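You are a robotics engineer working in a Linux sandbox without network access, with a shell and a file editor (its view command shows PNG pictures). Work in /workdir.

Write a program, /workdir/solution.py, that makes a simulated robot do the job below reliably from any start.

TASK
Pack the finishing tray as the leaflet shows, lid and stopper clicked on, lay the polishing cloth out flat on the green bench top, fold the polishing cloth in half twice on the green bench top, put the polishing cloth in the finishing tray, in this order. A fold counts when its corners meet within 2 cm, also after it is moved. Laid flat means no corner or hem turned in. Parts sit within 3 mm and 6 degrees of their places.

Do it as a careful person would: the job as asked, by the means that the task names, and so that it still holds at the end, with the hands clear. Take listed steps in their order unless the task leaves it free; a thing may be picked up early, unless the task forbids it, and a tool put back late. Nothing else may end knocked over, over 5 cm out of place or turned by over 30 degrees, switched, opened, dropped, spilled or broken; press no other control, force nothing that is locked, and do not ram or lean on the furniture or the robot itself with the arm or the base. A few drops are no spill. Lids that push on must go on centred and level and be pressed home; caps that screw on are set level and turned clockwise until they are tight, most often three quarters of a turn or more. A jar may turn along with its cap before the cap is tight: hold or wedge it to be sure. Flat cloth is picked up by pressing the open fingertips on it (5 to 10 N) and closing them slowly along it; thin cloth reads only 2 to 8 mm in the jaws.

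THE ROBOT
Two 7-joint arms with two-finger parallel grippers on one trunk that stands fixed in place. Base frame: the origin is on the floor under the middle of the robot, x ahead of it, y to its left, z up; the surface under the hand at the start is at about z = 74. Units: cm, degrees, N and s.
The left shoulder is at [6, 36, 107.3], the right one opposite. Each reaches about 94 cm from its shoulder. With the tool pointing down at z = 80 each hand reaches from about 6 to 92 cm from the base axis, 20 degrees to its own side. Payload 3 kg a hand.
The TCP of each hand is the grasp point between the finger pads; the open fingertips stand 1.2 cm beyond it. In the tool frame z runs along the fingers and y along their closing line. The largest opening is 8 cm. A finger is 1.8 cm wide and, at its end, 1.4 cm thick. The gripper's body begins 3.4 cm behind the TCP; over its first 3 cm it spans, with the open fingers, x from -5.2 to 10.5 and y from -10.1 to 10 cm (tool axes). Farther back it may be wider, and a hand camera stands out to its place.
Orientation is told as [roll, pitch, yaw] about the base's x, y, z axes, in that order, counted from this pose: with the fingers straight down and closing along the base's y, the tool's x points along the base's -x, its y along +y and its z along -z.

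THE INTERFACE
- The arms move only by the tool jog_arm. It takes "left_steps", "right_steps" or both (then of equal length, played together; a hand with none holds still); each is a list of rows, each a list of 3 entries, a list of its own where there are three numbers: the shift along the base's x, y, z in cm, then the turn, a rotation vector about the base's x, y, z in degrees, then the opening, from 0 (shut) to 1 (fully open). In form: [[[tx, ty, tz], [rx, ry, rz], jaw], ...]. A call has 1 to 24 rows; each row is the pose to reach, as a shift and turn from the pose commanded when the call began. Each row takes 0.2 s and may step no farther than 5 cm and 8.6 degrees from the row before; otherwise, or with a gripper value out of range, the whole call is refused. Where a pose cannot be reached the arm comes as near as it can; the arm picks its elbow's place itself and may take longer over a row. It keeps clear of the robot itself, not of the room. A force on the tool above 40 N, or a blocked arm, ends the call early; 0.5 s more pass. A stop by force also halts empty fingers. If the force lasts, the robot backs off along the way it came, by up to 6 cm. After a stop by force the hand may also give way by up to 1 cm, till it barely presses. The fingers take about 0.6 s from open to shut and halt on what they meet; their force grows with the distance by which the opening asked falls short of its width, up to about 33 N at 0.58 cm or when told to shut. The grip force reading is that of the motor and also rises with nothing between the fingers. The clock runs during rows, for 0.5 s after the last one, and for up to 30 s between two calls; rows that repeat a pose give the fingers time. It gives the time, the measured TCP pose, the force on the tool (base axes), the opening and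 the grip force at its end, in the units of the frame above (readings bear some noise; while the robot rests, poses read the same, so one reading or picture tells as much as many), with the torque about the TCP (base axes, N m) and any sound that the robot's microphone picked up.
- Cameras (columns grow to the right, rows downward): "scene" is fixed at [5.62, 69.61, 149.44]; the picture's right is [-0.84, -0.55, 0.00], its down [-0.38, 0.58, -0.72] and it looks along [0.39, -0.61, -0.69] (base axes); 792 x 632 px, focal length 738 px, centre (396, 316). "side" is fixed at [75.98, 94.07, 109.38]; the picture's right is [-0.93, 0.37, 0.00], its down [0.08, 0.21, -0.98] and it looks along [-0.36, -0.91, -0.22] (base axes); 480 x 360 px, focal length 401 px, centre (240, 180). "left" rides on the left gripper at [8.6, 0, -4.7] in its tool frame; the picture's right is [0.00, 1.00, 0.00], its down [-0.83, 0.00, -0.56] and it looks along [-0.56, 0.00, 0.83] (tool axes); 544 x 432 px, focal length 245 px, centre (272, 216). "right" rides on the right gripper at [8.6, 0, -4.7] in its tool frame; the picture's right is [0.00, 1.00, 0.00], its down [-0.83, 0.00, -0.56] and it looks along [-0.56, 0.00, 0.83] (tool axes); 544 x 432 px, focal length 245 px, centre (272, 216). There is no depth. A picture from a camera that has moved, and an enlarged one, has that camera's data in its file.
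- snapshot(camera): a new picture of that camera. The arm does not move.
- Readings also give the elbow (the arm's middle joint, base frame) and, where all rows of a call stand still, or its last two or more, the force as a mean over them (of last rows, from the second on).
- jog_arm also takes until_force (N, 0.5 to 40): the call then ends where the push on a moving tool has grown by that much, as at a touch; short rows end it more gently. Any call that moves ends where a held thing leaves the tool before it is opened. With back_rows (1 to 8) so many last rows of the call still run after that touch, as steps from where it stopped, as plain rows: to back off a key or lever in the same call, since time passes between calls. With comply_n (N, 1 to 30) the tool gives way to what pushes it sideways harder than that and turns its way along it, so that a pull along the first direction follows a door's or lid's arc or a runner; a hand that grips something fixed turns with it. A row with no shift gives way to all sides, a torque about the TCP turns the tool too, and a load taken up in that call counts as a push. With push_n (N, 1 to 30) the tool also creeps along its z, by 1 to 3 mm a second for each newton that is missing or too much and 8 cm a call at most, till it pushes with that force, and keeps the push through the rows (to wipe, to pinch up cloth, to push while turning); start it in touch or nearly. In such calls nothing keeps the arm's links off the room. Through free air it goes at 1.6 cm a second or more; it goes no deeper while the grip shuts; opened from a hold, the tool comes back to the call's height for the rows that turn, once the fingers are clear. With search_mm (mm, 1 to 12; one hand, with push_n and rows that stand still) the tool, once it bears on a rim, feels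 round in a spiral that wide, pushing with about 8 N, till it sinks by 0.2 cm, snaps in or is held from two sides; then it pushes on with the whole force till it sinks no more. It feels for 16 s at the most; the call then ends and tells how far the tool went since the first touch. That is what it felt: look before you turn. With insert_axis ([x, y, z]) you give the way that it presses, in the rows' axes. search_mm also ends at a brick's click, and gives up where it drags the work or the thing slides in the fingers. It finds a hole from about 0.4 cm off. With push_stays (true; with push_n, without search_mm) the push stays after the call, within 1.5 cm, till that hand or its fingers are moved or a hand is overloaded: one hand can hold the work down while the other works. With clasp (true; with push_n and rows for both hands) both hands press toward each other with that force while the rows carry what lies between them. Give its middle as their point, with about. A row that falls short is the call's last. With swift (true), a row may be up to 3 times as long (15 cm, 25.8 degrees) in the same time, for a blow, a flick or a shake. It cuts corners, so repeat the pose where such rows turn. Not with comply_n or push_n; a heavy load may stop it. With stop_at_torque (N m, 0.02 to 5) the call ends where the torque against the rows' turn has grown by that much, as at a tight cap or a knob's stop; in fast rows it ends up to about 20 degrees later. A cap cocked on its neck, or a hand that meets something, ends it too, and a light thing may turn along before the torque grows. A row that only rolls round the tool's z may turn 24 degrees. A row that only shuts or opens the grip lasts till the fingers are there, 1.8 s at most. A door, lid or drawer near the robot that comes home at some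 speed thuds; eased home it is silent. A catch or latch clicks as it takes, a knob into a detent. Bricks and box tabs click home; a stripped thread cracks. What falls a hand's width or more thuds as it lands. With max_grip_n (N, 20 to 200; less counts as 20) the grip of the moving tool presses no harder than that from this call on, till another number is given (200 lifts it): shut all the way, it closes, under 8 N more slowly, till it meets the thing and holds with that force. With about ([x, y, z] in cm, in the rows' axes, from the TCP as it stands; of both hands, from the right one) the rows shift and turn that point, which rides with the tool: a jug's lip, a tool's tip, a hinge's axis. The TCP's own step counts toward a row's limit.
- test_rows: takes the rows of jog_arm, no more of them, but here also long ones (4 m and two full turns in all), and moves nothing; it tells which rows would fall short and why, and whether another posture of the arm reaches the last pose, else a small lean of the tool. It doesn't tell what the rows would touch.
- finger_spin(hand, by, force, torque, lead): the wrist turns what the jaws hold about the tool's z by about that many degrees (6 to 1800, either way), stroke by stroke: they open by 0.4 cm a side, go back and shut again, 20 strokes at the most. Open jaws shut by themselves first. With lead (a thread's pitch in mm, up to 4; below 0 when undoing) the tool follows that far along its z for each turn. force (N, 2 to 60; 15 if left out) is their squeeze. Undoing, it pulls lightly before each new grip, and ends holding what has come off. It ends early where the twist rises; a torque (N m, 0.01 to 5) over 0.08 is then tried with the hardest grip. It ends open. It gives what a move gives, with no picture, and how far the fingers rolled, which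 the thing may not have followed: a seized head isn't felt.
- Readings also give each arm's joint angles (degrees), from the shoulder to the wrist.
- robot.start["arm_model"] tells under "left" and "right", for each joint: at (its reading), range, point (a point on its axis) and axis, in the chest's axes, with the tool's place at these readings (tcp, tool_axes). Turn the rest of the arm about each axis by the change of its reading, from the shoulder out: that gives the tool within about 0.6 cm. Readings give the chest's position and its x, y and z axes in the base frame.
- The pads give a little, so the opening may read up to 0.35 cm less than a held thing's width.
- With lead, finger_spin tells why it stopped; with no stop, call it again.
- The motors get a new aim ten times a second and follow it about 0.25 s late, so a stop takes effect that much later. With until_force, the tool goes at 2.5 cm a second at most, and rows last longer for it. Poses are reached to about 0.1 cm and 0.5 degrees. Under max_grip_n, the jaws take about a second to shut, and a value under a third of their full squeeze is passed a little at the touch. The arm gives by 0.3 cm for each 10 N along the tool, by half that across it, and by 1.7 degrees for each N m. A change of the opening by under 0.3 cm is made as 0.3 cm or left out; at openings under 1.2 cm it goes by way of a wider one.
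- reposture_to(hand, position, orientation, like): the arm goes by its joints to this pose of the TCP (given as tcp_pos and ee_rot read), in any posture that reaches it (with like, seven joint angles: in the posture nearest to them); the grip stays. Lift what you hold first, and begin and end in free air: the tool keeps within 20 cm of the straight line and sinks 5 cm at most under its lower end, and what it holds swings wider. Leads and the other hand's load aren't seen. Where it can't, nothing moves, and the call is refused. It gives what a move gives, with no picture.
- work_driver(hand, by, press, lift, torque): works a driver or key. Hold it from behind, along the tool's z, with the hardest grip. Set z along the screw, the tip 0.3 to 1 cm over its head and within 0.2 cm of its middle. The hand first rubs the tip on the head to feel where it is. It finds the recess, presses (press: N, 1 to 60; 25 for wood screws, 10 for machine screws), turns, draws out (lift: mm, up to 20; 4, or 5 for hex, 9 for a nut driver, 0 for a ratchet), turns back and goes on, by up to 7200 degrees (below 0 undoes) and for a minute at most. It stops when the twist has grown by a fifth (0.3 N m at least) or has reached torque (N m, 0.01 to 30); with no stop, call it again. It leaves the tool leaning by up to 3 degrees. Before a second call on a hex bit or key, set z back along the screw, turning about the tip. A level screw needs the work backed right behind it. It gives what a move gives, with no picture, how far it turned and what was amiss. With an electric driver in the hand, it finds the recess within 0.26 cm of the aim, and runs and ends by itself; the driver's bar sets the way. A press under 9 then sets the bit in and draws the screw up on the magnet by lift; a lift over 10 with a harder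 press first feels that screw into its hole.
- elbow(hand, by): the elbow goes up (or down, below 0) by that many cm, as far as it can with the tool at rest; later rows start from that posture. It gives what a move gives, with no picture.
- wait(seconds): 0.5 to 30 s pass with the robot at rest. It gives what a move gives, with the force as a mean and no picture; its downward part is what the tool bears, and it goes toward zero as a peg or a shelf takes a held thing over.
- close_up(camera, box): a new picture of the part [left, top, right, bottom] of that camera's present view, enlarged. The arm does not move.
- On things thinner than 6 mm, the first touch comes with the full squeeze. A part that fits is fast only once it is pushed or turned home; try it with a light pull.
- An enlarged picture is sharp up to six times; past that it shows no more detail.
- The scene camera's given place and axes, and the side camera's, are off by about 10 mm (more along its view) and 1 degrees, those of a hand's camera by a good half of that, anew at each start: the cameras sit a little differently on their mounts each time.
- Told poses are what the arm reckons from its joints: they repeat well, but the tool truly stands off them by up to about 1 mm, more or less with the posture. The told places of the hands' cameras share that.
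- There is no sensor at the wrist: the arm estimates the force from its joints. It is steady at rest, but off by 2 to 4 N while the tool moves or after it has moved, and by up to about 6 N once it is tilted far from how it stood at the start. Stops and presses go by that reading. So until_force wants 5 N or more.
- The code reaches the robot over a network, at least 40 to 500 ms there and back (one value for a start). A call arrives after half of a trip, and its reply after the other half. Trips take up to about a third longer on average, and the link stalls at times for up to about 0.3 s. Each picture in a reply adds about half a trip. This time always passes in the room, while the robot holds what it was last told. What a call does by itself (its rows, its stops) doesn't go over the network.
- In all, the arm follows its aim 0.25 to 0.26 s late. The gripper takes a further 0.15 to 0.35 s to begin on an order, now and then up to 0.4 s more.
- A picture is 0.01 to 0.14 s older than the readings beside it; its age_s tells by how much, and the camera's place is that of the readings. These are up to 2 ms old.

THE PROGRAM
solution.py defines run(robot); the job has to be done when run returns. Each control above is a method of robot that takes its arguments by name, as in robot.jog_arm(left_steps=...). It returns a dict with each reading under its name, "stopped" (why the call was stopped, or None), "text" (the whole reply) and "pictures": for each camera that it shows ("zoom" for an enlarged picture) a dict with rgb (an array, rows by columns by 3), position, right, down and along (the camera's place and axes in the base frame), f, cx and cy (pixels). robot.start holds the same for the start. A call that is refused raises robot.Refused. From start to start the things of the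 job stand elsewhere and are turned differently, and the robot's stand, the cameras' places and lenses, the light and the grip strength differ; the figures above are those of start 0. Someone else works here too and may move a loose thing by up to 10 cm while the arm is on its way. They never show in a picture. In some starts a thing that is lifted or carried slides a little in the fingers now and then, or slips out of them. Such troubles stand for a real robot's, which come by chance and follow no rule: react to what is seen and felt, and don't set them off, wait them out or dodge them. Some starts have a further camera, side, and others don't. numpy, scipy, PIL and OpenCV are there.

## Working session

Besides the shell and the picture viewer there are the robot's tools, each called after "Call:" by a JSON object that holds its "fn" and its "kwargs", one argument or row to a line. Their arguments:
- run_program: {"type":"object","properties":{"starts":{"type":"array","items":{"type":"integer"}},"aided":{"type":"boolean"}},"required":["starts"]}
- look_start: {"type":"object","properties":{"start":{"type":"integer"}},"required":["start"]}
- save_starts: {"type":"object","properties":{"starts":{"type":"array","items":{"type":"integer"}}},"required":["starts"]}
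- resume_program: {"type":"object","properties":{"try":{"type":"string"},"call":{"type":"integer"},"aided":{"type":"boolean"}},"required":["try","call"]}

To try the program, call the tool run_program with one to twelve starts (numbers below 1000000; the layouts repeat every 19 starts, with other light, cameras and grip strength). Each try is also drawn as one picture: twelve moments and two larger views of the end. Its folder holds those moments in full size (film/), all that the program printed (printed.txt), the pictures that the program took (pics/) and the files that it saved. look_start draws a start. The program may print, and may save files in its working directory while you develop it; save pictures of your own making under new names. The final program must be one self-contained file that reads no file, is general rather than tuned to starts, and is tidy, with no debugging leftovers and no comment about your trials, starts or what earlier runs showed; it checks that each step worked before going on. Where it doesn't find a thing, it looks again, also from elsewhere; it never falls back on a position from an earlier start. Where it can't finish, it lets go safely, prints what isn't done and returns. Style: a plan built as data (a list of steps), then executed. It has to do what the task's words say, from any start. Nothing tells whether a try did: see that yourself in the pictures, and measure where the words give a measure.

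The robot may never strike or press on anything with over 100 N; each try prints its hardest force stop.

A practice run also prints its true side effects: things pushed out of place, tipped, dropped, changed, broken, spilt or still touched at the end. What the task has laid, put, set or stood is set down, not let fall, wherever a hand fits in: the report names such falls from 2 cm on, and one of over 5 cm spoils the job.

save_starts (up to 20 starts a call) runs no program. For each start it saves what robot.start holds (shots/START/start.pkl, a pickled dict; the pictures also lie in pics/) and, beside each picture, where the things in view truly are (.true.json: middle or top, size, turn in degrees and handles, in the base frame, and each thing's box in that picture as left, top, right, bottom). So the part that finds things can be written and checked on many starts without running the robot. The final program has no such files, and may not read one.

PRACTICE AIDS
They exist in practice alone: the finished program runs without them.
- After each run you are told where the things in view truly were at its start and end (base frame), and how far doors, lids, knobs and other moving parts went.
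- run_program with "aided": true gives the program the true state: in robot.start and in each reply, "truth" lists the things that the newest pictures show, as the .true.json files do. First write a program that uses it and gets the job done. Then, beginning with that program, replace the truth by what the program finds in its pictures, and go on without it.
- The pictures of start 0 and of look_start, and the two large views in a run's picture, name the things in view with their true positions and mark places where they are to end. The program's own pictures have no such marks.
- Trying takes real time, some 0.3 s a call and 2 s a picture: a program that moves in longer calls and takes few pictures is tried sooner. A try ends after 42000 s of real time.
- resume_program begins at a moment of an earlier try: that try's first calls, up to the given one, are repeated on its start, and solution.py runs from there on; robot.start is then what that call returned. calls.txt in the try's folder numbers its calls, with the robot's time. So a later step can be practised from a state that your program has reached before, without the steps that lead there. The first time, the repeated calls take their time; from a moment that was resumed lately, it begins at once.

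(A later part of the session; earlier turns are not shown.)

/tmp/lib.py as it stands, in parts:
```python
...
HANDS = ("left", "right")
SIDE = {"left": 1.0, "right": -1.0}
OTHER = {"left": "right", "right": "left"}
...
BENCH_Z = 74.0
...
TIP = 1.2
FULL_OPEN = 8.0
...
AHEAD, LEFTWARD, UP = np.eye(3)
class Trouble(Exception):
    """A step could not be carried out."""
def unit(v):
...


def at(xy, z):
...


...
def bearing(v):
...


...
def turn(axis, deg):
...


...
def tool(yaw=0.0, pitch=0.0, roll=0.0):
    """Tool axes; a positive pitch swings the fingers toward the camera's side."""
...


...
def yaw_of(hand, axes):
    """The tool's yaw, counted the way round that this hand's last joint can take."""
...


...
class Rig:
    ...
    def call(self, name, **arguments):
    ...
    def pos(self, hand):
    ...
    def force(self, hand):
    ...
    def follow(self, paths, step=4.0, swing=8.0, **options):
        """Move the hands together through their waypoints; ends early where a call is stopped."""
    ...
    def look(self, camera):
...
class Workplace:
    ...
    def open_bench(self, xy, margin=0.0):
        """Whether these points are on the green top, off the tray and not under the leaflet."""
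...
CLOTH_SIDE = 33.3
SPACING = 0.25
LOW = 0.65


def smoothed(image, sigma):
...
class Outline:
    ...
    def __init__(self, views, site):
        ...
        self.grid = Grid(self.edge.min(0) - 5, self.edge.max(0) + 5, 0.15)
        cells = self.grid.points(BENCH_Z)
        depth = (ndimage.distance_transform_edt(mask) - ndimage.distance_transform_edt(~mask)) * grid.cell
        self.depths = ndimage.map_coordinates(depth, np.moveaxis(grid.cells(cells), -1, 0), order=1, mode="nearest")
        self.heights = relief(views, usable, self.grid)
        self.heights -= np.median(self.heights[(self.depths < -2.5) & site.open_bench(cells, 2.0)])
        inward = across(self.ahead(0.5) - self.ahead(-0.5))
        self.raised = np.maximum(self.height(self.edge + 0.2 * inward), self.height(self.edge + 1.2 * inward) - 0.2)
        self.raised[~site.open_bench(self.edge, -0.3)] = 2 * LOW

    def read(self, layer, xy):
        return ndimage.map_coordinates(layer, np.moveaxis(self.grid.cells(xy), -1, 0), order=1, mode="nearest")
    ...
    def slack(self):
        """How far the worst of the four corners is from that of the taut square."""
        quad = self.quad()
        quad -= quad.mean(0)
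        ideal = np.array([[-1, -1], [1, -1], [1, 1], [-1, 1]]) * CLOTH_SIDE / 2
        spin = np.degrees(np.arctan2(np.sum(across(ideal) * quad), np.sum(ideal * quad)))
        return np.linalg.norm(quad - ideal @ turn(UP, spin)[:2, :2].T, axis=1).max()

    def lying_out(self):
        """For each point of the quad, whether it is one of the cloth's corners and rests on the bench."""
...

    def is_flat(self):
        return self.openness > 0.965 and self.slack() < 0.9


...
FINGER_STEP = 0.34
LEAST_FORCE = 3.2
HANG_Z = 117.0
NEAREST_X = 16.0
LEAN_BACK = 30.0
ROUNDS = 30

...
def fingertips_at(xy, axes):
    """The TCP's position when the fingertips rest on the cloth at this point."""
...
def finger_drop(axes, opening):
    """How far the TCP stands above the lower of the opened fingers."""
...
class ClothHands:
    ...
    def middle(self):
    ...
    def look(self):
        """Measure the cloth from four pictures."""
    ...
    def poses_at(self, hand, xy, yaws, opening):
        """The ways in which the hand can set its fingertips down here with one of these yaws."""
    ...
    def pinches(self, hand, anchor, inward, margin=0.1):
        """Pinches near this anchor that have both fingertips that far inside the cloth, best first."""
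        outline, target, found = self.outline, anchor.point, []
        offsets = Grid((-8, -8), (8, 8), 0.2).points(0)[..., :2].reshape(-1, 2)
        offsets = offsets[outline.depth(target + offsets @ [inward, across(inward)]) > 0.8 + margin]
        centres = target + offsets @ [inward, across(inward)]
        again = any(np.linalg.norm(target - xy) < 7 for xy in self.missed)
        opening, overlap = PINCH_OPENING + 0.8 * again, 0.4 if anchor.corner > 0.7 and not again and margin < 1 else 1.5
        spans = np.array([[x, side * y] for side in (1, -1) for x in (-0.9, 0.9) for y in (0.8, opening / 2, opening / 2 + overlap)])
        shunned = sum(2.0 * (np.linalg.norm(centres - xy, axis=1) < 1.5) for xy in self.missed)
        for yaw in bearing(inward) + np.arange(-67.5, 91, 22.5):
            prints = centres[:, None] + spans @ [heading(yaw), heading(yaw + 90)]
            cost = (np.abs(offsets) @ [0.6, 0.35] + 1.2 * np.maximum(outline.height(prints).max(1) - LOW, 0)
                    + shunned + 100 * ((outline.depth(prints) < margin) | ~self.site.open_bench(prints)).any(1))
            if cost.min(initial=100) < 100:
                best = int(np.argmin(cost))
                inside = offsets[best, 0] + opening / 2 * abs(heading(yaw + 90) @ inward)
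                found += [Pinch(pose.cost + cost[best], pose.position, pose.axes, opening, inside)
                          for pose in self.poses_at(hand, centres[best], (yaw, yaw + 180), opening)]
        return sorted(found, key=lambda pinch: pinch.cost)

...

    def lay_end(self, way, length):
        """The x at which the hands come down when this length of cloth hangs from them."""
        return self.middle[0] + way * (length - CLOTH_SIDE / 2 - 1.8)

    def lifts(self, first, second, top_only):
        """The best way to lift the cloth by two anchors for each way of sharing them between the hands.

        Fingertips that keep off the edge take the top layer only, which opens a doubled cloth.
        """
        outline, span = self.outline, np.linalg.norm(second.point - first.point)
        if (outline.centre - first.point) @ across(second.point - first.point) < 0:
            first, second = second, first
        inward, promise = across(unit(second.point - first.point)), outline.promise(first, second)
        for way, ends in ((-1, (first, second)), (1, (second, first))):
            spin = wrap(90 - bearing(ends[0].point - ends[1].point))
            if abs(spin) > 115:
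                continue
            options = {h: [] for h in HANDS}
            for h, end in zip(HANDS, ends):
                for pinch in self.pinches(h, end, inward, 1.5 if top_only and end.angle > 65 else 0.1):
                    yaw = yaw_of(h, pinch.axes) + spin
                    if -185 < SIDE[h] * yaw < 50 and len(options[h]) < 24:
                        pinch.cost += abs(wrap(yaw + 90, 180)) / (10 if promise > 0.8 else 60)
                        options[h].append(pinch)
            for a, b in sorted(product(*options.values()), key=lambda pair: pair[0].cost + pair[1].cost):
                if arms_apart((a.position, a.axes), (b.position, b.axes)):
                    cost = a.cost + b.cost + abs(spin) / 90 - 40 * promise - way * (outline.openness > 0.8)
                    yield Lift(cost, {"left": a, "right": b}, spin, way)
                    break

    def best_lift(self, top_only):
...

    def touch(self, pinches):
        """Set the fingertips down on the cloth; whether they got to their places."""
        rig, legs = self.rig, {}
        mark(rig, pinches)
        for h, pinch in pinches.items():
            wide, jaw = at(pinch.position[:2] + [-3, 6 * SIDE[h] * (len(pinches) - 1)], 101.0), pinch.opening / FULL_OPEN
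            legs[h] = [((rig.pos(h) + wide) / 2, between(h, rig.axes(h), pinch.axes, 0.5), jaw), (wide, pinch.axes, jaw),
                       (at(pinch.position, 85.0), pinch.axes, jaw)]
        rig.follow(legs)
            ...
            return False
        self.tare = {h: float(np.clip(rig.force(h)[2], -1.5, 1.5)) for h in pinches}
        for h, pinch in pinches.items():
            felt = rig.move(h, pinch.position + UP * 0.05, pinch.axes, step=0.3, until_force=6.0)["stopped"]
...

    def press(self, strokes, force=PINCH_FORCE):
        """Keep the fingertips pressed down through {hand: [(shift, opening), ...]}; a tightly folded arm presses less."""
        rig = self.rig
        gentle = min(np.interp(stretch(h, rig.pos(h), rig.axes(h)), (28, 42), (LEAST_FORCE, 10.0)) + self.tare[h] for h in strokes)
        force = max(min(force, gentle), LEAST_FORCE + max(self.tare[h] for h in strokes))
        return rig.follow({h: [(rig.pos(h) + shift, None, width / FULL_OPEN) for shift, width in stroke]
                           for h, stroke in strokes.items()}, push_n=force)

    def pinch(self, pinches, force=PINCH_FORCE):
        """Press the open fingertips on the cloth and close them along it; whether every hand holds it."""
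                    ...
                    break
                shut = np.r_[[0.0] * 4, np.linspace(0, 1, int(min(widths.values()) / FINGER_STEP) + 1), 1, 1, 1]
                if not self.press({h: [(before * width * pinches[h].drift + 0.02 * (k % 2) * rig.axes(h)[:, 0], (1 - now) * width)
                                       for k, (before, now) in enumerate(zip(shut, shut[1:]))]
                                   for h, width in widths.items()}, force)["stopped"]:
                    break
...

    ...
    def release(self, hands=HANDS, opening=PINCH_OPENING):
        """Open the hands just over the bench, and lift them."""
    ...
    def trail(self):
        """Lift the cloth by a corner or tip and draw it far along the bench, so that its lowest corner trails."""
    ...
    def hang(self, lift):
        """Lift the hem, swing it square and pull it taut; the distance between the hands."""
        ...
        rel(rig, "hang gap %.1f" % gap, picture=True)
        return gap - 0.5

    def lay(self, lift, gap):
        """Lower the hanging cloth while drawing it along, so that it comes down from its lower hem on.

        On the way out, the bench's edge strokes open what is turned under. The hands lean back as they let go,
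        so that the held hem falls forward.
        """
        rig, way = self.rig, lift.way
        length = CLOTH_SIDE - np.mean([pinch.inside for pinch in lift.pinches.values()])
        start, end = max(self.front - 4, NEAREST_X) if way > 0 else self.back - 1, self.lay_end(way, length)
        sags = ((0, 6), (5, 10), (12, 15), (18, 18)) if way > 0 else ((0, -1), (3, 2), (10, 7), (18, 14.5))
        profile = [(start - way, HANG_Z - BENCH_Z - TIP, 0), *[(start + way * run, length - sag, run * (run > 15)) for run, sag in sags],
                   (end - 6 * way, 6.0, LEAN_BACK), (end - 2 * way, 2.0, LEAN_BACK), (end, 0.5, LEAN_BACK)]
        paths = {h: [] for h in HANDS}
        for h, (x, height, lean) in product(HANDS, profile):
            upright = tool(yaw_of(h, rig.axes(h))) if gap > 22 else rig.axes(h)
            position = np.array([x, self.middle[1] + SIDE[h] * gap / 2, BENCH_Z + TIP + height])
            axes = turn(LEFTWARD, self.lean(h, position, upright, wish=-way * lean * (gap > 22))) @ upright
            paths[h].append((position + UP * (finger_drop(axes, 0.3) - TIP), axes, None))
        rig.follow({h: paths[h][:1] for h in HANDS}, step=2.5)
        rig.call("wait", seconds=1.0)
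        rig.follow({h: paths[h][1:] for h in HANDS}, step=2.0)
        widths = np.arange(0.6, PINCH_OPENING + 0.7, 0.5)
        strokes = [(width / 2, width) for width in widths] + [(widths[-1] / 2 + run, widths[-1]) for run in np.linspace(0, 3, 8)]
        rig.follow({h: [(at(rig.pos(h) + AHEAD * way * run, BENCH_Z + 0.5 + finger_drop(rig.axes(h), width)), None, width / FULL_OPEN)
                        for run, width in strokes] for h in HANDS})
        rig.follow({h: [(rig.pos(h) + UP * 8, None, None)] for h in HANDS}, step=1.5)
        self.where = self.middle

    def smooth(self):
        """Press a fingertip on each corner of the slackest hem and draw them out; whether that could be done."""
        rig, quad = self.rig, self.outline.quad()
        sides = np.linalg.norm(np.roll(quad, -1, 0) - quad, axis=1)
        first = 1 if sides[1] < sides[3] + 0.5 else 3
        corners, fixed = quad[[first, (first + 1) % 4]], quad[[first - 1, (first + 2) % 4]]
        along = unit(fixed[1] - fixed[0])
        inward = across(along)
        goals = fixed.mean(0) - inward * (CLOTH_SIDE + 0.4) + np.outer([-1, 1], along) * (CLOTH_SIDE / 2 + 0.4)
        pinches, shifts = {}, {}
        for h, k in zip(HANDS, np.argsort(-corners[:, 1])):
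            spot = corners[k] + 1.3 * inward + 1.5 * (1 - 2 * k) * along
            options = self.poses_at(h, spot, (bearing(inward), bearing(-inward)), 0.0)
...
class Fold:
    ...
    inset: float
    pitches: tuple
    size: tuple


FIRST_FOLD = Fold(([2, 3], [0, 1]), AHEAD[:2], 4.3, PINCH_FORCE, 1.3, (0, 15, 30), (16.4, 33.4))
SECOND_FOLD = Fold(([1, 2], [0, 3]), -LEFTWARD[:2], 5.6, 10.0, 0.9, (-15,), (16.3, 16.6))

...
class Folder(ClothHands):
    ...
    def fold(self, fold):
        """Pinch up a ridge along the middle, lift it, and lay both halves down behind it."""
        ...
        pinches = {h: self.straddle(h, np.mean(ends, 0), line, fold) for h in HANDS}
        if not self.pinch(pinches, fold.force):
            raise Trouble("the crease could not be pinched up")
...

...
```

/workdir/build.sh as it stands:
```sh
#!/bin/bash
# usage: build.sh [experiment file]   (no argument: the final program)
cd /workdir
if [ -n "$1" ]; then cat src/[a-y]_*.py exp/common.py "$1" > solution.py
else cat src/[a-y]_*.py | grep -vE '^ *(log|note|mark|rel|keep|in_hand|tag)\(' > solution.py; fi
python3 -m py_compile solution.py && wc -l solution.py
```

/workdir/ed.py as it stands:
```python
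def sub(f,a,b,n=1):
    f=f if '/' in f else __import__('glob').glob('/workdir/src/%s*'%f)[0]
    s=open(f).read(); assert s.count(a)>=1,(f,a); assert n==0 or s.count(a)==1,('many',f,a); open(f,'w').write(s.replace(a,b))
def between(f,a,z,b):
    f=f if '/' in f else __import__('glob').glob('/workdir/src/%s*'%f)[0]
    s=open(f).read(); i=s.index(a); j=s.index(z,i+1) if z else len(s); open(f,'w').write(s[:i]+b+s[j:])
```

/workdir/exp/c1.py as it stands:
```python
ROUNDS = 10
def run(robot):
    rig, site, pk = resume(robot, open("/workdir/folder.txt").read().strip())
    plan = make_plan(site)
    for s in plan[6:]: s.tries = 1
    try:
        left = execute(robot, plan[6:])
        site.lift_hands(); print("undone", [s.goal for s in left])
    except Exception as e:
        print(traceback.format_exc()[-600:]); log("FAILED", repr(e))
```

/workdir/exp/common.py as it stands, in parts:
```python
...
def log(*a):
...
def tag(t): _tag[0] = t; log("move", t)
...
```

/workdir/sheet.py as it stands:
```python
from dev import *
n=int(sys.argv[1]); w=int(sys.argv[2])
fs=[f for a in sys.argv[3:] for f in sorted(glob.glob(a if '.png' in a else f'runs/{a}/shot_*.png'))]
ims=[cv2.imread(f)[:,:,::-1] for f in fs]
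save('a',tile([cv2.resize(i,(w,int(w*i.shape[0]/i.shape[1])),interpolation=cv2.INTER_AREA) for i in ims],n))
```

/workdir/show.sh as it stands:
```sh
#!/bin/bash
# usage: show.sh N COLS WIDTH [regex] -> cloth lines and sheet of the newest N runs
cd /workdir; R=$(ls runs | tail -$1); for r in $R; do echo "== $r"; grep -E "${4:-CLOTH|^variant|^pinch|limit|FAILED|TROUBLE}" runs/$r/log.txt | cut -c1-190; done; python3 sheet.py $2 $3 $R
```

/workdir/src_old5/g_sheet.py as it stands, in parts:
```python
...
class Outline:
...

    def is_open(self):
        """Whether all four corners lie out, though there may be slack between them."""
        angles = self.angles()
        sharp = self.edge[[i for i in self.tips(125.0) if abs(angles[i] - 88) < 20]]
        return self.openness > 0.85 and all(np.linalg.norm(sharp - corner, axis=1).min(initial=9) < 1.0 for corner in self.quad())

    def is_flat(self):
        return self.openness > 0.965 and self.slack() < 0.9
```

```bash
cd /workdir && cp -r src src_old6 && cat > /tmp/e.py <<'EOF'
from ed import *
sub('g_','LOW = 0.65\n','LOW = 0.65\nCORNERS = np.array([[-1.0, -1.0], [1.0, -1.0], [1.0, 1.0], [-1.0, 1.0]])\n')
sub('g_','ideal = np.array([[-1, -1], [1, -1], [1, 1], [-1, 1]]) * CLOTH_SIDE / 2','ideal = CORNERS * CLOTH_SIDE / 2')
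sub('g_','''        self.raised[~site.open_bench(self.edge, -0.3)] = 2 * LOW
''','''        self.raised[~site.open_bench(self.edge, -0.3)] = 2 * LOW
        self.overhang = site.bench[0][0] - self.quad()[:, 0]
''')
between('g_','    def is_flat(self):',None,'''    def is_open(self):
        """Whether only waves and small ears keep the cloth from lying flat; a short side without waves is doubled."""
        quad, out = self.quad(), self.lying_out()
        for k in np.flatnonzero(out & np.roll(out, 1) & (self.overhang.max() < 0)):
            side = np.linspace(quad[k - 1], quad[k], 60) * 0.9 + self.centre * 0.1
            if np.linalg.norm(quad[k] - quad[k - 1]) < CLOTH_SIDE - 2 and self.height(side).max() < LOW + 0.2:
                return False
        out |= self.overhang > 0
        return self.openness > 0.82 and out.sum() > 1 and (out | (np.linalg.norm(self.frame() - quad, axis=1) < 4.5)).all()

    def is_flat(self):
        return self.openness > 0.965 and self.slack() < 0.9 and self.overhang.max() < 0.7
''')
sub('h_','LEAN_BACK = 30.0\n','LEAN_BACK = 15.0\n')
sub('h_','0.4 if anchor.corner > 0.7','0.8 if anchor.corner > 0.7')
between('h_','    def lay_end(','    def lifts(','')
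sub('h_','- way * (outline.openness > 0.8)','- 2 * way * (outline.openness > 0.8)')
sub('h_','''(28, 42), (LEAST_FORCE, 10.0)) + self.tare[h] for h in strokes)''','''(28, 33, 37), (LEAST_FORCE, 5.6, 14.0)) + self.tare[h]
                     for h in strokes)''')
sub('h_','''        return rig.follow({h: [(rig.pos(h) + shift, None, width / FULL_OPEN) for shift, width in stroke]
                           for h, stroke in strokes.items()}, push_n=force)''','''        return rig.follow({h: [(rig.pos(h) + shift + 0.02 * (k % 2) * rig.axes(h)[:, 0], None, width / FULL_OPEN)
                               for k, (shift, width) in enumerate(stroke[:1] * 3 + stroke)]
                           for h, stroke in strokes.items()}, push_n=force)

    def rise(self, height, hands=HANDS):
        self.rig.follow({h: [(self.rig.pos(h) + UP * height, None, None)] for h in hands}, step=1.5)''')
sub('h_','''                shut = np.r_[[0.0] * 4, np.linspace(0, 1, int(min(widths.values()) / FINGER_STEP) + 1), 1, 1, 1]
                if not self.press({h: [(before * width * pinches[h].drift + 0.02 * (k % 2) * rig.axes(h)[:, 0], (1 - now) * width)
                                       for k, (before, now) in enumerate(zip(shut, shut[1:]))]
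''','''                shut = np.r_[0, np.linspace(0, 1, int(min(widths.values()) / FINGER_STEP) + 1), 1, 1, 1]
                if not self.press({h: [(before * width * pinches[h].drift, (1 - now) * width) for before, now in zip(shut, shut[1:])]
''')
sub('h_','''        self.tare = {h: float(np.clip(rig.force(h)[2], -1.5, 1.5)) for h in pinches}
''','''        self.take_tare()
''')
sub('h_','''    def touch(self, pinches):''','''    def take_tare(self):
        self.tare = {h: float(np.clip(self.rig.force(h)[2], -1.5, 1.5)) for h in HANDS}

    def touch(self, pinches):''')
sub('h_','        return gap - 0.5\n','        return gap - 0.3\n')
between('h_','    def lay(self, lift, gap):',None,'''    def lay(self, lift, gap):
        """Lower the hanging cloth while drawing it along, so that it comes down from its lower hem on.

        On the way out, the bench's edge strokes open what is turned under.
        """
        rig, way = self.rig, lift.way
        square = gap > 27 and all(abs(rig.axes(h)[0, 1]) > 0.9 for h in HANDS)
        length = CLOTH_SIDE - np.mean([pinch.inside for pinch in lift.pinches.values()])
        start = max(self.front - 4, NEAREST_X) if way > 0 else self.back - 1
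        end = self.middle[0] + way * (min(length, 28.5) - CLOTH_SIDE / 2 - 3.0 - square)
        sags = ((0, 6), (5, 10), (12, 15), (18, 18)) if way > 0 else ((0, -1), (3, 2), (10, 7), (17, 14.5))
        profile = [(start - way, HANG_Z - BENCH_Z - TIP, 0), *[(start + way * run, length - sag, 0) for run, sag in sags],
                   (end - 6 * way, 6.5, LEAN_BACK), (end, 2.5, LEAN_BACK), (end - 0.7 * way, 1.0, LEAN_BACK),
                   (end - 0.7 * way, 0.5, LEAN_BACK)]
        paths = {h: [] for h in HANDS}
        for h, (x, height, lean) in product(HANDS, profile):
            upright = tool(yaw_of(h, rig.axes(h))) if gap > 22 else rig.axes(h)
            position = np.array([x, self.middle[1] + SIDE[h] * gap / 2, BENCH_Z + TIP + height])
            axes = turn(LEFTWARD, self.lean(h, position, upright, wish=-way * lean * (gap > 22))) @ upright
            paths[h].append((position + UP * (finger_drop(axes, 0.3) - TIP), axes, None))
        rig.follow({h: paths[h][:1] for h in HANDS}, step=2.5)
        rig.call("wait", seconds=1.0)
        rig.follow({h: paths[h][1:-2] for h in HANDS}, step=2.0)
        rig.follow({h: paths[h][-2:] for h in HANDS}, step=0.7)
        if square:
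            self.draw_hem_out(way)
        else:
            self.slip_out()
        self.where = self.middle

    def draw_hem_out(self, way):
        """Let go of the hem with the front fingers pressed on it, so that it cannot fall back or curl under."""
        rig, legs = self.rig, {}
        self.take_tare()
        for h in HANDS:
            axes = turn(LEFTWARD, 4.0 * way) @ tool(yaw_of(h, rig.axes(h)))
            legs[h] = [(fingertips_at((rig.pos(h) + TIP * rig.axes(h)[:, 2])[:2], axes) + UP * 0.15, axes, None)]
        rig.follow(legs, step=0.3, swing=5.0)
        pull = np.clip(self.back - 8.8 - max(rig.pos(h)[0] for h in HANDS), 0, 2.5)
        stroke = [(0.0, width) for width in np.linspace(0, 6.6, 12)] + [(run, 6.6) for run in np.linspace(0, pull, 8)]
        self.press({h: [(AHEAD * way * run + UP * 0.035 * width, width) for run, width in stroke] for h in HANDS}, 4.5)
        self.rise(8)

    def slip_out(self):
        """Open the hands a little and take them out sideways."""
        rig, jaw = self.rig, 2.0 / FULL_OPEN
        low = {h: rig.pos(h) + UP * abs(rig.axes(h)[2, 1]) for h in HANDS}
        rig.follow({h: [(low[h], None, jaw)] * 3 + [(low[h] + LEFTWARD * SIDE[h] * 3, None, jaw)] for h in HANDS}, step=1.0)
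        self.release()

    def fingertip_on(self, hand, xy):
        """The best pose for the shut fingers on this point, if there is one."""
        poses = self.poses_at(hand, xy, (0, -90 * SIDE[hand]), 0.0) if self.site.open_bench(xy, 0.7) else []
        return min(poses, key=lambda pinch: pinch.cost, default=None)

    def smooth(self):
        """Press a fingertip on each corner of the slackest hem and draw them out; whether there was one to do."""
        quad, frame, out = self.outline.quad(), self.outline.frame(), self.outline.lying_out()
        room = max((self.back - self.front - CLOTH_SIDE) / 2 - 1.3, 0)
        centre = np.clip(frame.mean(0), self.middle - [room, 20], self.middle + [room, 20])
        spin = turn(UP, np.clip(bearing(frame[1] - frame[0]), -2, 2))[:2, :2]
        shifts = (centre + (CLOTH_SIDE / 2 + 0.3) * CORNERS @ spin.T - quad) * out[:, None]
        shifts[:, 0] *= shifts[:, 0] * CORNERS[:, 0] > 0
        needs = (shifts * CORNERS).max(1)
        spots = np.where(out[:, None], quad - 1.5 * CORNERS, frame - [1.5, 9.0] * CORNERS)
        for pair in sorted(([3, 0], [2, 1]), key=lambda pair: -needs[pair].max()):
            pinches = {h: self.fingertip_on(h, spots[k]) for h, k in zip(HANDS, pair)}
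            if needs[pair].max() > 0.8 and all(pinches.values()):
                log("smooth", pair, shifts[pair].round(1).tolist())
                if self.touch(pinches):
                    self.press({h: [(share * at(shifts[k], 0), 0.0) for share in np.linspace(0, 1, 12)]
                                for h, k in zip(HANDS, pair)}, LEAST_FORCE)
                self.rise(6)
                tag("smooth")
                return True
        return False

    def open_ear(self, k):
        """Brush this turned-in corner out and bend its crease the other way, while the other hand holds the cloth."""
        rig, frame = self.rig, self.outline.frame()
        hand, outward = HANDS[k < 2], unit(frame[k] - frame.mean(0))
        hold = self.fingertip_on(OTHER[hand], frame[3 - k] - 5 * CORNERS[3 - k])
        poses = next(filter(None, (self.poses_at(hand, frame[k] - 2.8 * outward, bearing(outward) + skew + np.array([90, -90]), 3.6)
                                   for skew in (0, 15, -15, 30, -30))), None)
        if hold is None or poses is None:
            return
        brush = min(poses, key=lambda pinch: pinch.cost + 3 * abs(pinch.axes[2, 0]))
        end, brush.position = brush.position + UP * 0.15, brush.position - at(6 * outward, 0)
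        if self.touch({OTHER[hand]: hold, hand: brush}):
            rig.follow({OTHER[hand]: [(None, None, None)] * 4}, push_n=4.0, push_stays=True)
            rig.follow({hand: [(at(brush.position, end[2]), None, None), (end, None, None)]}, step=0.6)
            self.press({hand: [(0.0, 1.6 + abs(step)) for step in np.r_[np.linspace(-2, 0, 6), np.linspace(0, 2, 6), 2, 2]]})
        self.rise(6)
        tag("ear %d" % k)

    def finish(self):
        """Smooth the cloth and open its ears, for as long as that promises to make it flat; whether it is."""
        opened = set()
        for _ in range(6):
            if self.outline.is_flat() or not self.outline.is_open():
                break
            ears = set(np.flatnonzero(~self.outline.lying_out() & (self.outline.overhang < 0)).tolist())
            if ears & opened:
                break
            if ears and (self.outline.openness > 0.95 or not self.smooth()):
                self.open_ear(min(ears))
                opened.add(min(ears))
            elif not ears and not self.smooth():
                break
            self.look()
        return self.outline.is_flat()

    def spread(self):
        """Work the cloth open, each time lifting it by the two points that promise most, until it lies flat."""
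        widest, stalled = 0.0, 0
        for _ in range(ROUNDS):
            self.look()
            if self.finish():
                return
            outline = self.outline
            stalled = 0 if outline.openness > min(widest + 0.04, 0.75) else stalled + 1
            widest = max(widest, outline.openness)
            liftable = stalled < 4 and outline.centre[0] < self.back - 6
            lift = self.best_lift(stalled % 2 == 1 and not self.missed) if liftable else None
            if lift is None:
                tag("trail")
                widest = 0.0
                self.trail()
            elif self.pinch(lift.pinches):
                tag(("away" if lift.way > 0 else "toward") + " %.0f" % lift.cost)
                self.lay(lift, self.hang(lift))
            else:
                tag("miss")
                self.release()
        raise Trouble("the cloth does not lie flat")
''')
sub('i_','''    pitches: tuple
    size: tuple
''','''    pitches: tuple
    thickness: float
    size: tuple
''')
sub('i_','(0, 15, 30), (16.4, 33.4))','(0, 15, 30), 0.1, (16.7, 33.6))')
sub('i_','5.6, 10.0, 0.9, (-15,), (16.3, 16.6))','5.6, 14.0, 1.2, (-15,), 0.3, (16.6, 16.8))')
sub('i_','''        if not self.pinch(pinches, fold.force):''','''        if not self.pinch(pinches, fold.force) or min(map(rig.width, HANDS)) < fold.thickness:''')
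EOF
PYTHONPATH=. python3 /tmp/e.py && cat t14.py && cat dev.py | head -40; ls runs | tail -22
```

```text
from t10 import *
for f in sys.argv[1:]:
    o,views,L,site=outline(f)
    if o.openness<0.8: continue
    q=o.quad(); C=np.array(L['truth']['own_corners']); fr=o.frame(); ang=o.angles(0.5,2.5); lo=o.lying_out()
    s=''
    for k in range(4):
        c=C[np.argmin(np.linalg.norm(C[:,:2]-q[k],axis=1))]; i=np.argmin(np.linalg.norm(o.edge-q[k],axis=1))
        s+=' | %s d%.1f z%.1f a%3.0f h%4.1f g%.1f'%('OK' if lo[k] else '--',np.linalg.norm(c[:2]-q[k]),c[2]-74,ang[i],o.height((q+0.02*(o.centre-q)))[k],-o.depth(fr)[k])
    print(f[5:8],f[14:16],f[-6:-4],'%.2f'%o.openness,s)
import glob, pickle, json, sys, os
_src = "".join(open(f).read() for f in sorted(glob.glob('/workdir/src/[a-y]_*.py')))
open('/tmp/lib.py','w').write(_src); sys.path.insert(0,'/tmp'); from lib import *
np.set_printoptions(precision=2, suppress=True, linewidth=160)
def save(name, im): cv2.imwrite('/workdir/v/%s.png' % name, im[:, :, ::-1] if im.ndim == 3 else im)
def tile(ims, n, size=None):
    ims = [np.dstack([i]*3) if i.ndim == 2 else i for i in ims]
    if size: ims = [cv2.resize(i, size, interpolation=cv2.INTER_AREA) for i in ims]
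    H = max(i.shape[0] for i in ims); W = max(i.shape[1] for i in ims)
    ims = [np.pad(i, ((0, H - i.shape[0]), (0, W - i.shape[1]), (0, 0))) for i in ims]
    while len(ims) % n: ims.append(ims[0] * 0)
    return np.vstack([np.hstack(ims[k:k + n]) for k in range(0, len(ims), n)])
def loadpic(path):
    p = json.load(open(path.replace('.png', '.json'))); p['rgb'] = cv2.imread(path)[:, :, ::-1].copy(); return p
075_start0
075_start14
075_start3
075_start7
076_start0
077_start0
078_start0
079_start0
080_start0
081_start0
082_start0
083_start0
084_start3
085_start7
086_start14
087_start3
088_start3
089_start3
090_start3
091_start3
092_start7
093_start7
```

```bash
cd /workdir && echo 075_start7 > folder.txt && ./build.sh exp/c1.py
```

```text
2306 solution.py
```

Call:
{"fn": "resume_program", "kwargs": {
  "try": "093_start7",
  "call": 259,
  "aided": true
}}

```text
start 7: the program ran to its end; ended at 829 s after 136 calls; force stops 2, the hardest at 60 N; side effects: none; picture: runs/094_start7/film.png
truly, at the start (base frame, cm): wax tin middle [29.3, -3.5, 76.0], turned -31.0 degrees; teak oil bottle middle [46.2, 30.6, 78.1], turned -26.0 degrees; cork rubbing block middle [35.7, 16.3, 75.8], turned -70.0 degrees; wax tin lid middle [26.8, 17.4, 74.6], turned 5.0 degrees; bottle stopper middle [38.8, -3.5, 75.2], turned 30.0 degrees; polishing cloth middle [60.0, 20.0, 75.9], its own corners [[54.3, 25.5, 74.1], [48.6, 17.0, 74.4], [67.7, 13.7, 74.1], [64.4, 28.4, 74.1]], 25% lying open; green bench top top [48.5, -10.0, 74.0], turned -90.0 degrees; finishing tray top [33.5, -43.0, 74.6], turned -90.0 degrees; leaflet middle [66.1, -18.1, 87.3], turned -93.0 degrees; finishing tray middle [37.0, -43.0, 75.4], turned -90.0 degrees
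truly, at the end (base frame, cm): wax tin middle [48.8, -35.6, 77.2], turned -38.0 degrees; teak oil bottle middle [48.5, -43.5, 79.3], turned -72.0 degrees; cork rubbing block middle [48.3, -50.8, 77.0], turned -91.0 degrees; wax tin lid middle [48.8, -35.6, 79.0], turned 9.0 degrees; bottle stopper middle [48.5, -43.5, 83.4], turned -6.0 degrees; polishing cloth middle [35.7, 0.9, 74.2], its own corners [[18.4, 16.6, 74.1], [21.8, -16.6, 74.2], [51.0, -15.6, 74.1], [51.5, 17.5, 74.2]], 93% lying open; green bench top top [48.5, -10.0, 74.0], turned -90.0 degrees; finishing tray top [33.8, -42.7, 74.6], turned -91.0 degrees; leaflet middle [66.1, -18.1, 87.3], turned -93.0 degrees; finishing tray middle [37.3, -42.8, 75.4], turned -91.0 degrees
Could not fold the cloth in half: the crease could not be pinched up
undone ['fold the cloth in half', 'fold the cloth in half again', 'put the cloth in the tray']
```

```bash
cd /workdir && ./show.sh 1 4 400 'CLOTH|^variant|^pinch|limit|FAILED|TROUBLE|^size|^smooth|DONE'
```

```text
== 094_start7
CLOTH #7 look1  A0.96 slack 2.9 ext [32.9 33.7] 53.2,18.6,0.1 20.4,16.1,0.2 20.4,-15.1,0.1 50.4,-12.2,1.9 | pairs 30.2 31.0 top 1.9 open 0.95
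CLOTH #22 look2 ear 1 A0.97 slack 2.0 ext [33.  33.6] 53.3,18.4,0.1 20.7,16.3,0.1 20.4,-15.3,0.1 52.0,-13.5,2.1 | pairs 31.6 31.7 top 2.1 open 0.95
pinch left stretch 43 tare 1.5 z 0.07 w 0.21 right stretch 46 tare 0.2 z 0.06 w 0.21
CLOTH #33 hang gap 28.2 35.6,15.7,40.2 35.2,-17.9,40.0 35.9,-17.8,13.3 38.0,12.0,14.4 | pairs 26.2 26.7 top 43.4 open 0.05
CLOTH #48 look3 toward -27 A0.80 slack 4.5 ext [27.1 33.6] 21.7,15.5,0.2 21.4,-17.8,0.4 48.6,-18.3,0.1 47.3,13.3,2.0 | pairs 25.8 27.2 top 2.0 open 0.79
pinch left stretch 44 tare 0.1 z 0.06 w 0.21 right stretch 37 tare 0.8 z 0.05 w 0.21
CLOTH #58 hang gap 23.0 33.3,17.6,12.2 36.0,-12.8,13.2 36.9,-12.2,40.5 36.3,13.2,36.1 | pairs 24.5 25.8 top 43.2 open 0.12
CLOTH #72 look4 away -25 A0.94 slack 2.6 ext [33.1 33.7] 17.1,16.5,-4.0 17.7,-16.5,0.2 49.8,-11.2,0.1 44.5,19.4,2.1 | pairs 28.2 31.1 top 2.1 open 0.94
smooth [3, 0] [[0.0, 1.2], [0.0, 0.9]]
CLOTH #83 look5 smooth A0.94 slack 2.5 ext [33.2 33.7] 17.1,16.5,-4.0 17.7,-16.5,0.2 49.8,-11.2,0.1 44.5,19.4,2.1 | pairs 28.2 31.1 top 2.1 open 0.94
smooth [2, 1] [[0.0, 0.0], [3.0, -3.1]]
CLOTH #96 look6 smooth A0.97 slack 2.5 ext [33.5 34.1] 16.7,14.6,-3.4 19.1,-18.0,0.2 52.4,-12.9,0.1 45.0,18.6,2.1 | pairs 29.1 32.4 top 2.1 open 0.97
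CLOTH #112 look7 ear 2 A0.98 slack 1.7 ext [33.6 33.9] 16.6,15.3,-3.0 19.3,-17.5,0.2 52.4,-12.5,0.1 46.9,20.2,0.1 | pairs 30.8 33.1 top 0.7 open 0.98
smooth [2, 1] [[4.6, -0.9], [0.6, -2.5]]
CLOTH #125 look8 smooth A1.00 slack 0.4 ext [33.6 33.7] 18.2,17.5,0.1 19.6,-15.8,0.2 53.1,-14.6,0.1 51.5,18.6,0.2 | pairs 33.2 33.3 top 0.5 open 1.00
DONE lay the cloth out flat
#130  t=812 (4s) l [35.08, 16.41, 75.58] [0, 14, -88] w3.70 F[-2.0, 1.1, 1.1] e-9 r [36.28, -14.02, 75.35] [0, 0, 92] w3.65 F[-1.1, -0.9, 2.1] e3 stopped in row 5 (left hand): the force on t
#131  t=815 (8s) l [35.1, 16.41, 75.54] [0, 14, -88] w2.10 F[0.1, 0.8, 4.8] e-9 r [36.25, -14.0, 75.37] [0, 0, 92] w2.06 F[-0.2, -1.8, 0.6] e3 stopped in row 8 (left hand): the force on the 
pinch left stretch 31 tare 0.5 z 0.05 w 0.00 right stretch 31 tare 0.7 z 0.03 w 0.21
TROUBLE fold the cloth in half the crease could not be pinched up
DONE let go
```

```bash
cd /workdir && tail -22 runs/094_start7/log.txt | cut -c1-260; grep -n "force" runs/094_start7/calls.txt | tail -3 | cut -c1-300
```

```text
#118  t=794 (2s) l [49.79, 17.42, 81.23] [0, 0, 0] w0.00 F[-1.2, -0.2, -0.7] e-8 r [50.93, -13.55, 81.1] [0, 0, 0] w0.00 F[0.2, -1.3, -0.1] e6  
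move smooth
#119  t=795 (1s) l [49.87, 17.42, 102.03] [0, 0, 0] w0.00 F[0.9, 0.7, 0.4] e5 r [50.9, -13.48, 102.03] [0, 0, 0] w0.00 F[0.2, -1.6, 0.3] e-2  
#120  t=797 (1s) l [39.63, 19.17, 111.52] [0, 21, 0] w7.98 F[1.4, 0.3, -0.9] e11 r [39.69, -16.86, 111.52] [0, 21, 0] w7.96 F[-1.1, 0.6, -0.7] e-7  
#123  t=799 (1s) l [30.78, 19.17, 112.5] [0, -2, 0] w7.98 F[-0.7, 0.2, -1.0] e12 r [30.82, -16.83, 112.53] [0, -2, 0] w7.96 F[0.5, -1.4, -1.3] e-17  
CLOTH #125 look8 smooth A1.00 slack 0.4 ext [33.6 33.7] 18.2,17.5,0.1 19.6,-15.8,0.2 53.1,-14.6,0.1 51.5,18.6,0.2 | pairs 33.2 33.3 top 0.5 open 1.00
DONE lay the cloth out flat
poses [('left', array([35.1, 16.4, 75.5]), -88, array([-0.01,  0.26, -0.97])), ('right', array([ 36.2, -14.1,  75.3]), 92, array([ 0.,  0., -1.]))]
#126  t=805 (3s) l [35.07, 16.26, 85.11] [0, 15, -88] w4.28 F[-1.6, 0.3, 1.2] e4 r [36.08, -14.09, 85.06] [0, 0, 92] w4.26 F[-0.6, -0.8, 0.3] e-0  
#127  t=807 (1s) l [35.03, 16.53, 76.93] [0, 15, -88] w4.28 F[-0.4, 0.3, 0.5] e-9 r [36.24, -14.06, 76.81] [0, 0, 92] w4.26 F[-0.4, -1.5, 0.7] e3  
#128  t=808 (2s) l [35.06, 16.3, 75.62] [0, 15, -88] w4.28 F[-0.4, 1.5, 0.1] e-10  
#129  t=810 (2s) r [36.27, -14.02, 75.35] [0, 0, 92] w4.26 F[-1.1, -0.7, 2.9] e3  
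#130  t=812 (4s) l [35.08, 16.41, 75.58] [0, 14, -88] w3.70 F[-2.0, 1.1, 1.1] e-9 r [36.28, -14.02, 75.35] [0, 0, 92] w3.65 F[-1.1, -0.9, 2.1] e3 stopped in row 5 (left hand): the force on the tool passed its limit at 60  
#131  t=815 (8s) l [35.1, 16.41, 75.54] [0, 14, -88] w2.10 F[0.1, 0.8, 4.8] e-9 r [36.25, -14.0, 75.37] [0, 0, 92] w2.06 F[-0.2, -1.8, 0.6] e3 stopped in row 8 (left hand): the force on the tool passed its limit at 49  
#132  t=821 (18s) l [35.09, 16.42, 75.54] [0, 14, -88] w0.00 F[-0.9, 0.8, 0.7] e-9 r [36.27, -14.0, 75.33] [0, 0, 92] w0.21 F[-3.3, -2.6, 10.0] e3  
pinch left stretch 31 tare 0.5 z 0.05 w 0.00 right stretch 31 tare 0.7 z 0.03 w 0.21
#133  t=822 (3s) l [35.16, 16.43, 77.93] [0, 14, -88] w0.00 F[-0.7, 0.0, 0.2] e-9 r [36.23, -14.05, 77.77] [0, 0, 92] w0.21 F[-0.7, -0.4, 0.3] e3  
TROUBLE fold the cloth in half the crease could not be pinched up
#134  t=823 (2s) r [36.22, -14.03, 77.79] [0, 0, 92] w0.21 F[-1.0, -0.1, 0.3] e3  
#135  t=826 (5s) r [36.36, -14.04, 85.76] [0, 0, 92] w4.20 F[-0.4, -0.6, 0.9] e-1  
#136  t=829 (2s) l [35.18, 16.47, 101.98] [0, 14, -88] w0.00 F[-0.7, -0.2, -0.7] e16 r [36.27, -14.09, 101.95] [0, 0, 92] w4.20 F[-0.4, -0.8, -0.6] e-6  
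DONE let go
```

View /workdir/v/a.png

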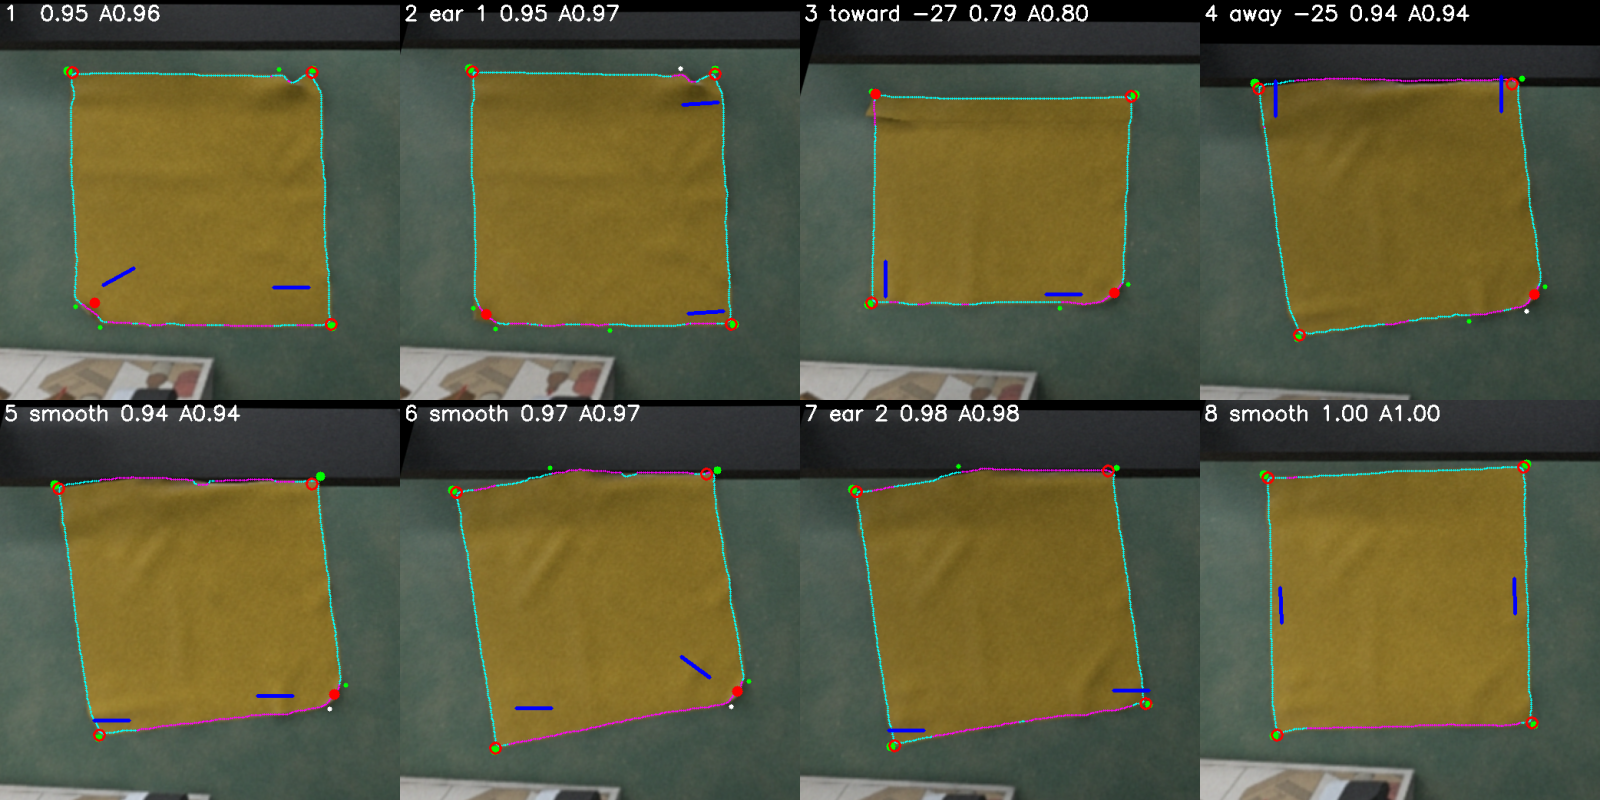

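```bash
cd /workdir && grep -H "passed its limit" runs/*/log.txt | sed 's/runs.//; s/log.txt//; s/the force on the tool passed its limit//; s/F\[[^]]*\]//g' | cut -c1-200 | tail -40; grep -h "^pinch" runs/*/log.txt | python3 -c "
import sys,re,collections
c=collections.Counter()
for l in sys.stdin:
    for m in re.finditer(r'stretch (\d+)',l): c[int(m.group(1))//2*2]+=1
print(sorted(c.items()))"
```

```text
006_start14/:#104  t=194 (1s) l [55.09, 23.51, 76.9] [-0.1, -15.0, 6.1] w1.09  stopped in row 2 (left hand):  at 46  {'stops so far': '1, the hardest at 46 N'}
038_start14/:#85  t=200 (5s) r [60.67, -23.11, 78.94] [0, 0, -12] w5.73  e-2 stopped in row 11 (right hand):  at 8 
038_start16/:#261  t=566 (8s) l [48.53, 6.27, 75.46] [0, 0, -70] w3.62  e-2 r [29.6, -6.64, 75.6] [0, -15, -13] w3.60  e-8 stopped in row 4 (right hand):  at 65 
038_start16/:#276  t=596 (33s) l [33.66, 10.69, 75.55] [0, 0, -74] w0.38  e-2 r [31.5, -8.55, 75.41] [0, 0, 42] w0.22  e2 stopped in row 15 (right hand):  at 5 
038_start16/:#297  t=639 (11s) l [36.52, 14.27, 75.41] [0, 0, -124] w2.58  e17 r [42.88, -7.9, 75.56] [0, -15, 10] w2.64  e7 stopped in row 7 (left hand):  at 56  
038_start5/:#108  t=206 (5s) r [54.81, -16.76, 78.68] [0, -1, -12] w5.70  e-3 stopped in row 11 (right hand):  at 8 
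038_start7/:#127  t=286 (2s) r [29.87, -14.08, 75.51] [0, 0, -20] w5.65  e0 stopped in row 4 (right hand):  at 40 
038_start7/:#302  t=664 (5s) l [39.26, 36.65, 75.24] [0, 0, 72] w3.09  e1 stopped in row 7 (left hand):  at 78  
038_start7/:#364  t=811 (4s) l [36.34, 9.4, 75.42] [0, 0, -92] w3.99  e3 r [21.24, -8.04, 75.42] [0, 0, 7] w3.99  e5 stopped in row 3 (right hand):  at 56 
038_start7/:#447  t=978 (5s) l [21.7, 18.5, 76.88] [-27, -15, -117] w4.43  e-6 r [22.22, -18.07, 76.25] [4, 30, 9] w4.58  e-0 stopped in row 2 (left hand):  at 64  
038_start8/:#102  t=218 (2s) r [46.97, -5.96, 75.54] [0, 0, -20] w5.66  e4 stopped in row 4 (right hand):  at 40 
038_start8/:#172  t=413 (5s) r [53.89, -30.63, 78.68] [-1, 0, -13] w5.73  e1 stopped in row 9 (right hand):  at 51 {'heard': 'snap'}
038_start9/:#87  t=184 (5s) r [46.22, -14.55, 78.13] [0, 0, -13] w5.70  e3 stopped in row 11 (right hand):  at 4 
039_start0/:#4  t=11 (2s) l [35.97, 7.99, 75.23] [0, 0, 0] w2.04  e4 r [41.94, -16.98, 75.21] [0, 0, 0] w2.00  e1 stopped in row 11 (left hand):  at 40 
041_start7/:#195  t=347 (4s) l [32.72, 8.78, 75.4] [0, 0, -93] w4.72  e-2 stopped in row 5 (left hand):  at 59  
041_start7/:#214  t=395 (7s) l [33.49, 15.0, 75.37] [0, 0, -37] w3.38  e-1 r [47.98, 4.44, 75.43] [0, 0, 8] w3.44  e16 stopped in row 6 (left hand):  at 52  
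041_start7/:#215  t=397 (6s) l [33.53, 14.93, 75.37] [0, 0, -37] w3.13  e-1 r [48.01, 4.51, 75.41] [0, 0, 8] w3.04  e16 stopped in row 5 (left hand):  at 54  
041_start7/:#216  t=399 (6s) l [33.61, 14.87, 75.45] [0, 0, -37] w2.73  e-1 r [48.05, 4.56, 75.41] [0, 0, 8] w2.65  e15 stopped in row 5 (left hand):  at 67  
041_start7/:#231  t=425 (8s) l [33.96, 14.09, 75.42] [0, 0, -55] w4.01  e-3 r [46.71, 3.85, 75.59] [0, -15, 80] w3.99  e21 stopped in row 5 (left hand):  at 55  
041_start7/:#340  t=692 (2s) l [28.61, 18.67, 75.56] [0, 15, -86] w4.20  e-0 stopped in row 3 (left hand):  at 89  
041_start7/:#341  t=693 (3s) l [28.61, 18.61, 75.55] [0, 15, -86] w4.20  e-0 stopped in row 4 (left hand):  at 63  
041_start7/:#342  t=694 (2s) l [28.61, 18.52, 75.63] [0, 15, -86] w4.20  e-0 stopped in row 3 (left hand):  at 64  
042_start7/:#2  t=693 (3s) l [28.61, 18.65, 75.59] [0, 15, -86] w4.20  e-0 stopped in row 3 (left hand):  at 60  
042_start7/:#5  t=699 (5s) l [28.62, 18.58, 75.62] [0, 15, -86] w4.20  e-0 stopped in row 8 (left hand):  at 54  
042_start7/:#8  t=704 (3s) l [28.62, 18.51, 75.59] [0, 15, -86] w4.20  e-0 stopped in row 1 (left hand):  at 59  
042_start7/:#18  t=723 (3s) l [29.39, 18.08, 75.45] [0, 0, -86] w4.20  e-16 stopped in row 4 (left hand):  at 75  
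042_start7/:#25  t=736 (1s) l [23.96, 1.97, 75.44] [0, 15, -86] w4.20  e-19 stopped in row 10 (left hand):  at 40 
042_start7/:#29  t=743 (1s) l [24.0, 1.95, 75.24] [0, 0, -86] w4.20  e-16 stopped in row 10 (left hand):  at 40 
043_start7/:#10  t=704 (2s) l [28.58, 18.65, 75.66] [0, 15, -86] w4.20  e-0 stopped in row 3 (left hand):  at 53  
043_start7/:#18  t=715 (2s) l [29.54, 19.5, 75.37] [0, 0, -86] w4.20  e0 stopped in row 3 (left hand):  at 50  
043_start7/:#25  t=728 (5s) l [30.99, 19.96, 75.42] [0, 0, -40] w4.20  e0 stopped in row 5 (left hand):  at 61  
046_start7/:#31  t=740 (3s) l [29.98, 19.4, 75.71] [0, 35, 55] w4.12  e-6 stopped in row 4 (left hand):  at 75  
047_start7/:#26  t=730 (5s) l [30.0, 19.4, 75.6] [0, 25, -34] w4.12  e-3 stopped in row 5 (left hand):  at 56  
047_start7/:#32  t=738 (2s) l [29.94, 19.53, 75.62] [0, 25, -34] w4.12  e-3 stopped in row 2 (left hand):  at 65  
047_start7/:#63  t=787 (4s) l [30.03, 19.51, 75.57] [0, 15, -35] w4.12  e-2 stopped in row 5 (left hand):  at 62  
047_start7/:#67  t=792 (4s) l [30.02, 19.44, 75.57] [0, 15, -35] w4.12  e-2 stopped in row 5 (left hand):  at 56  
049_start0/:#114  t=836 (1s) l [60.1, -14.55, 77.24] [0, 0, -133] w3.20  e-10 stopped in row 11 (left hand):  at 47 
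082_start0/:#13  t=549 (8s) l [28.76, 14.92, 75.65] [0, 30, 1] w0.48  e11 r [60.37, 15.22, 75.49] [0, 0, -179] w1.32  e12 stopped in row 12 (left hand):  at 47 
094_start7/:#130  t=812 (4s) l [35.08, 16.41, 75.58] [0, 14, -88] w3.70  e-9 r [36.28, -14.02, 75.35] [0, 0, 92] w3.65  e3 stopped in row 5 (left hand):  at 60  
094_start7/:#131  t=815 (8s) l [35.1, 16.41, 75.54] [0, 14, -88] w2.10  e-9 r [36.25, -14.0, 75.37] [0, 0, 92] w2.06  e3 stopped in row 8 (left hand):  at 49  
[(30, 4), (32, 11), (34, 22), (36, 17), (38, 22), (40, 11), (42, 9), (44, 14), (46, 8), (48, 7), (50, 15), (52, 9), (54, 21), (56, 7), (58, 2), (60, 4), (62, 4), (64, 3), (66, 6), (68, 5)]
```

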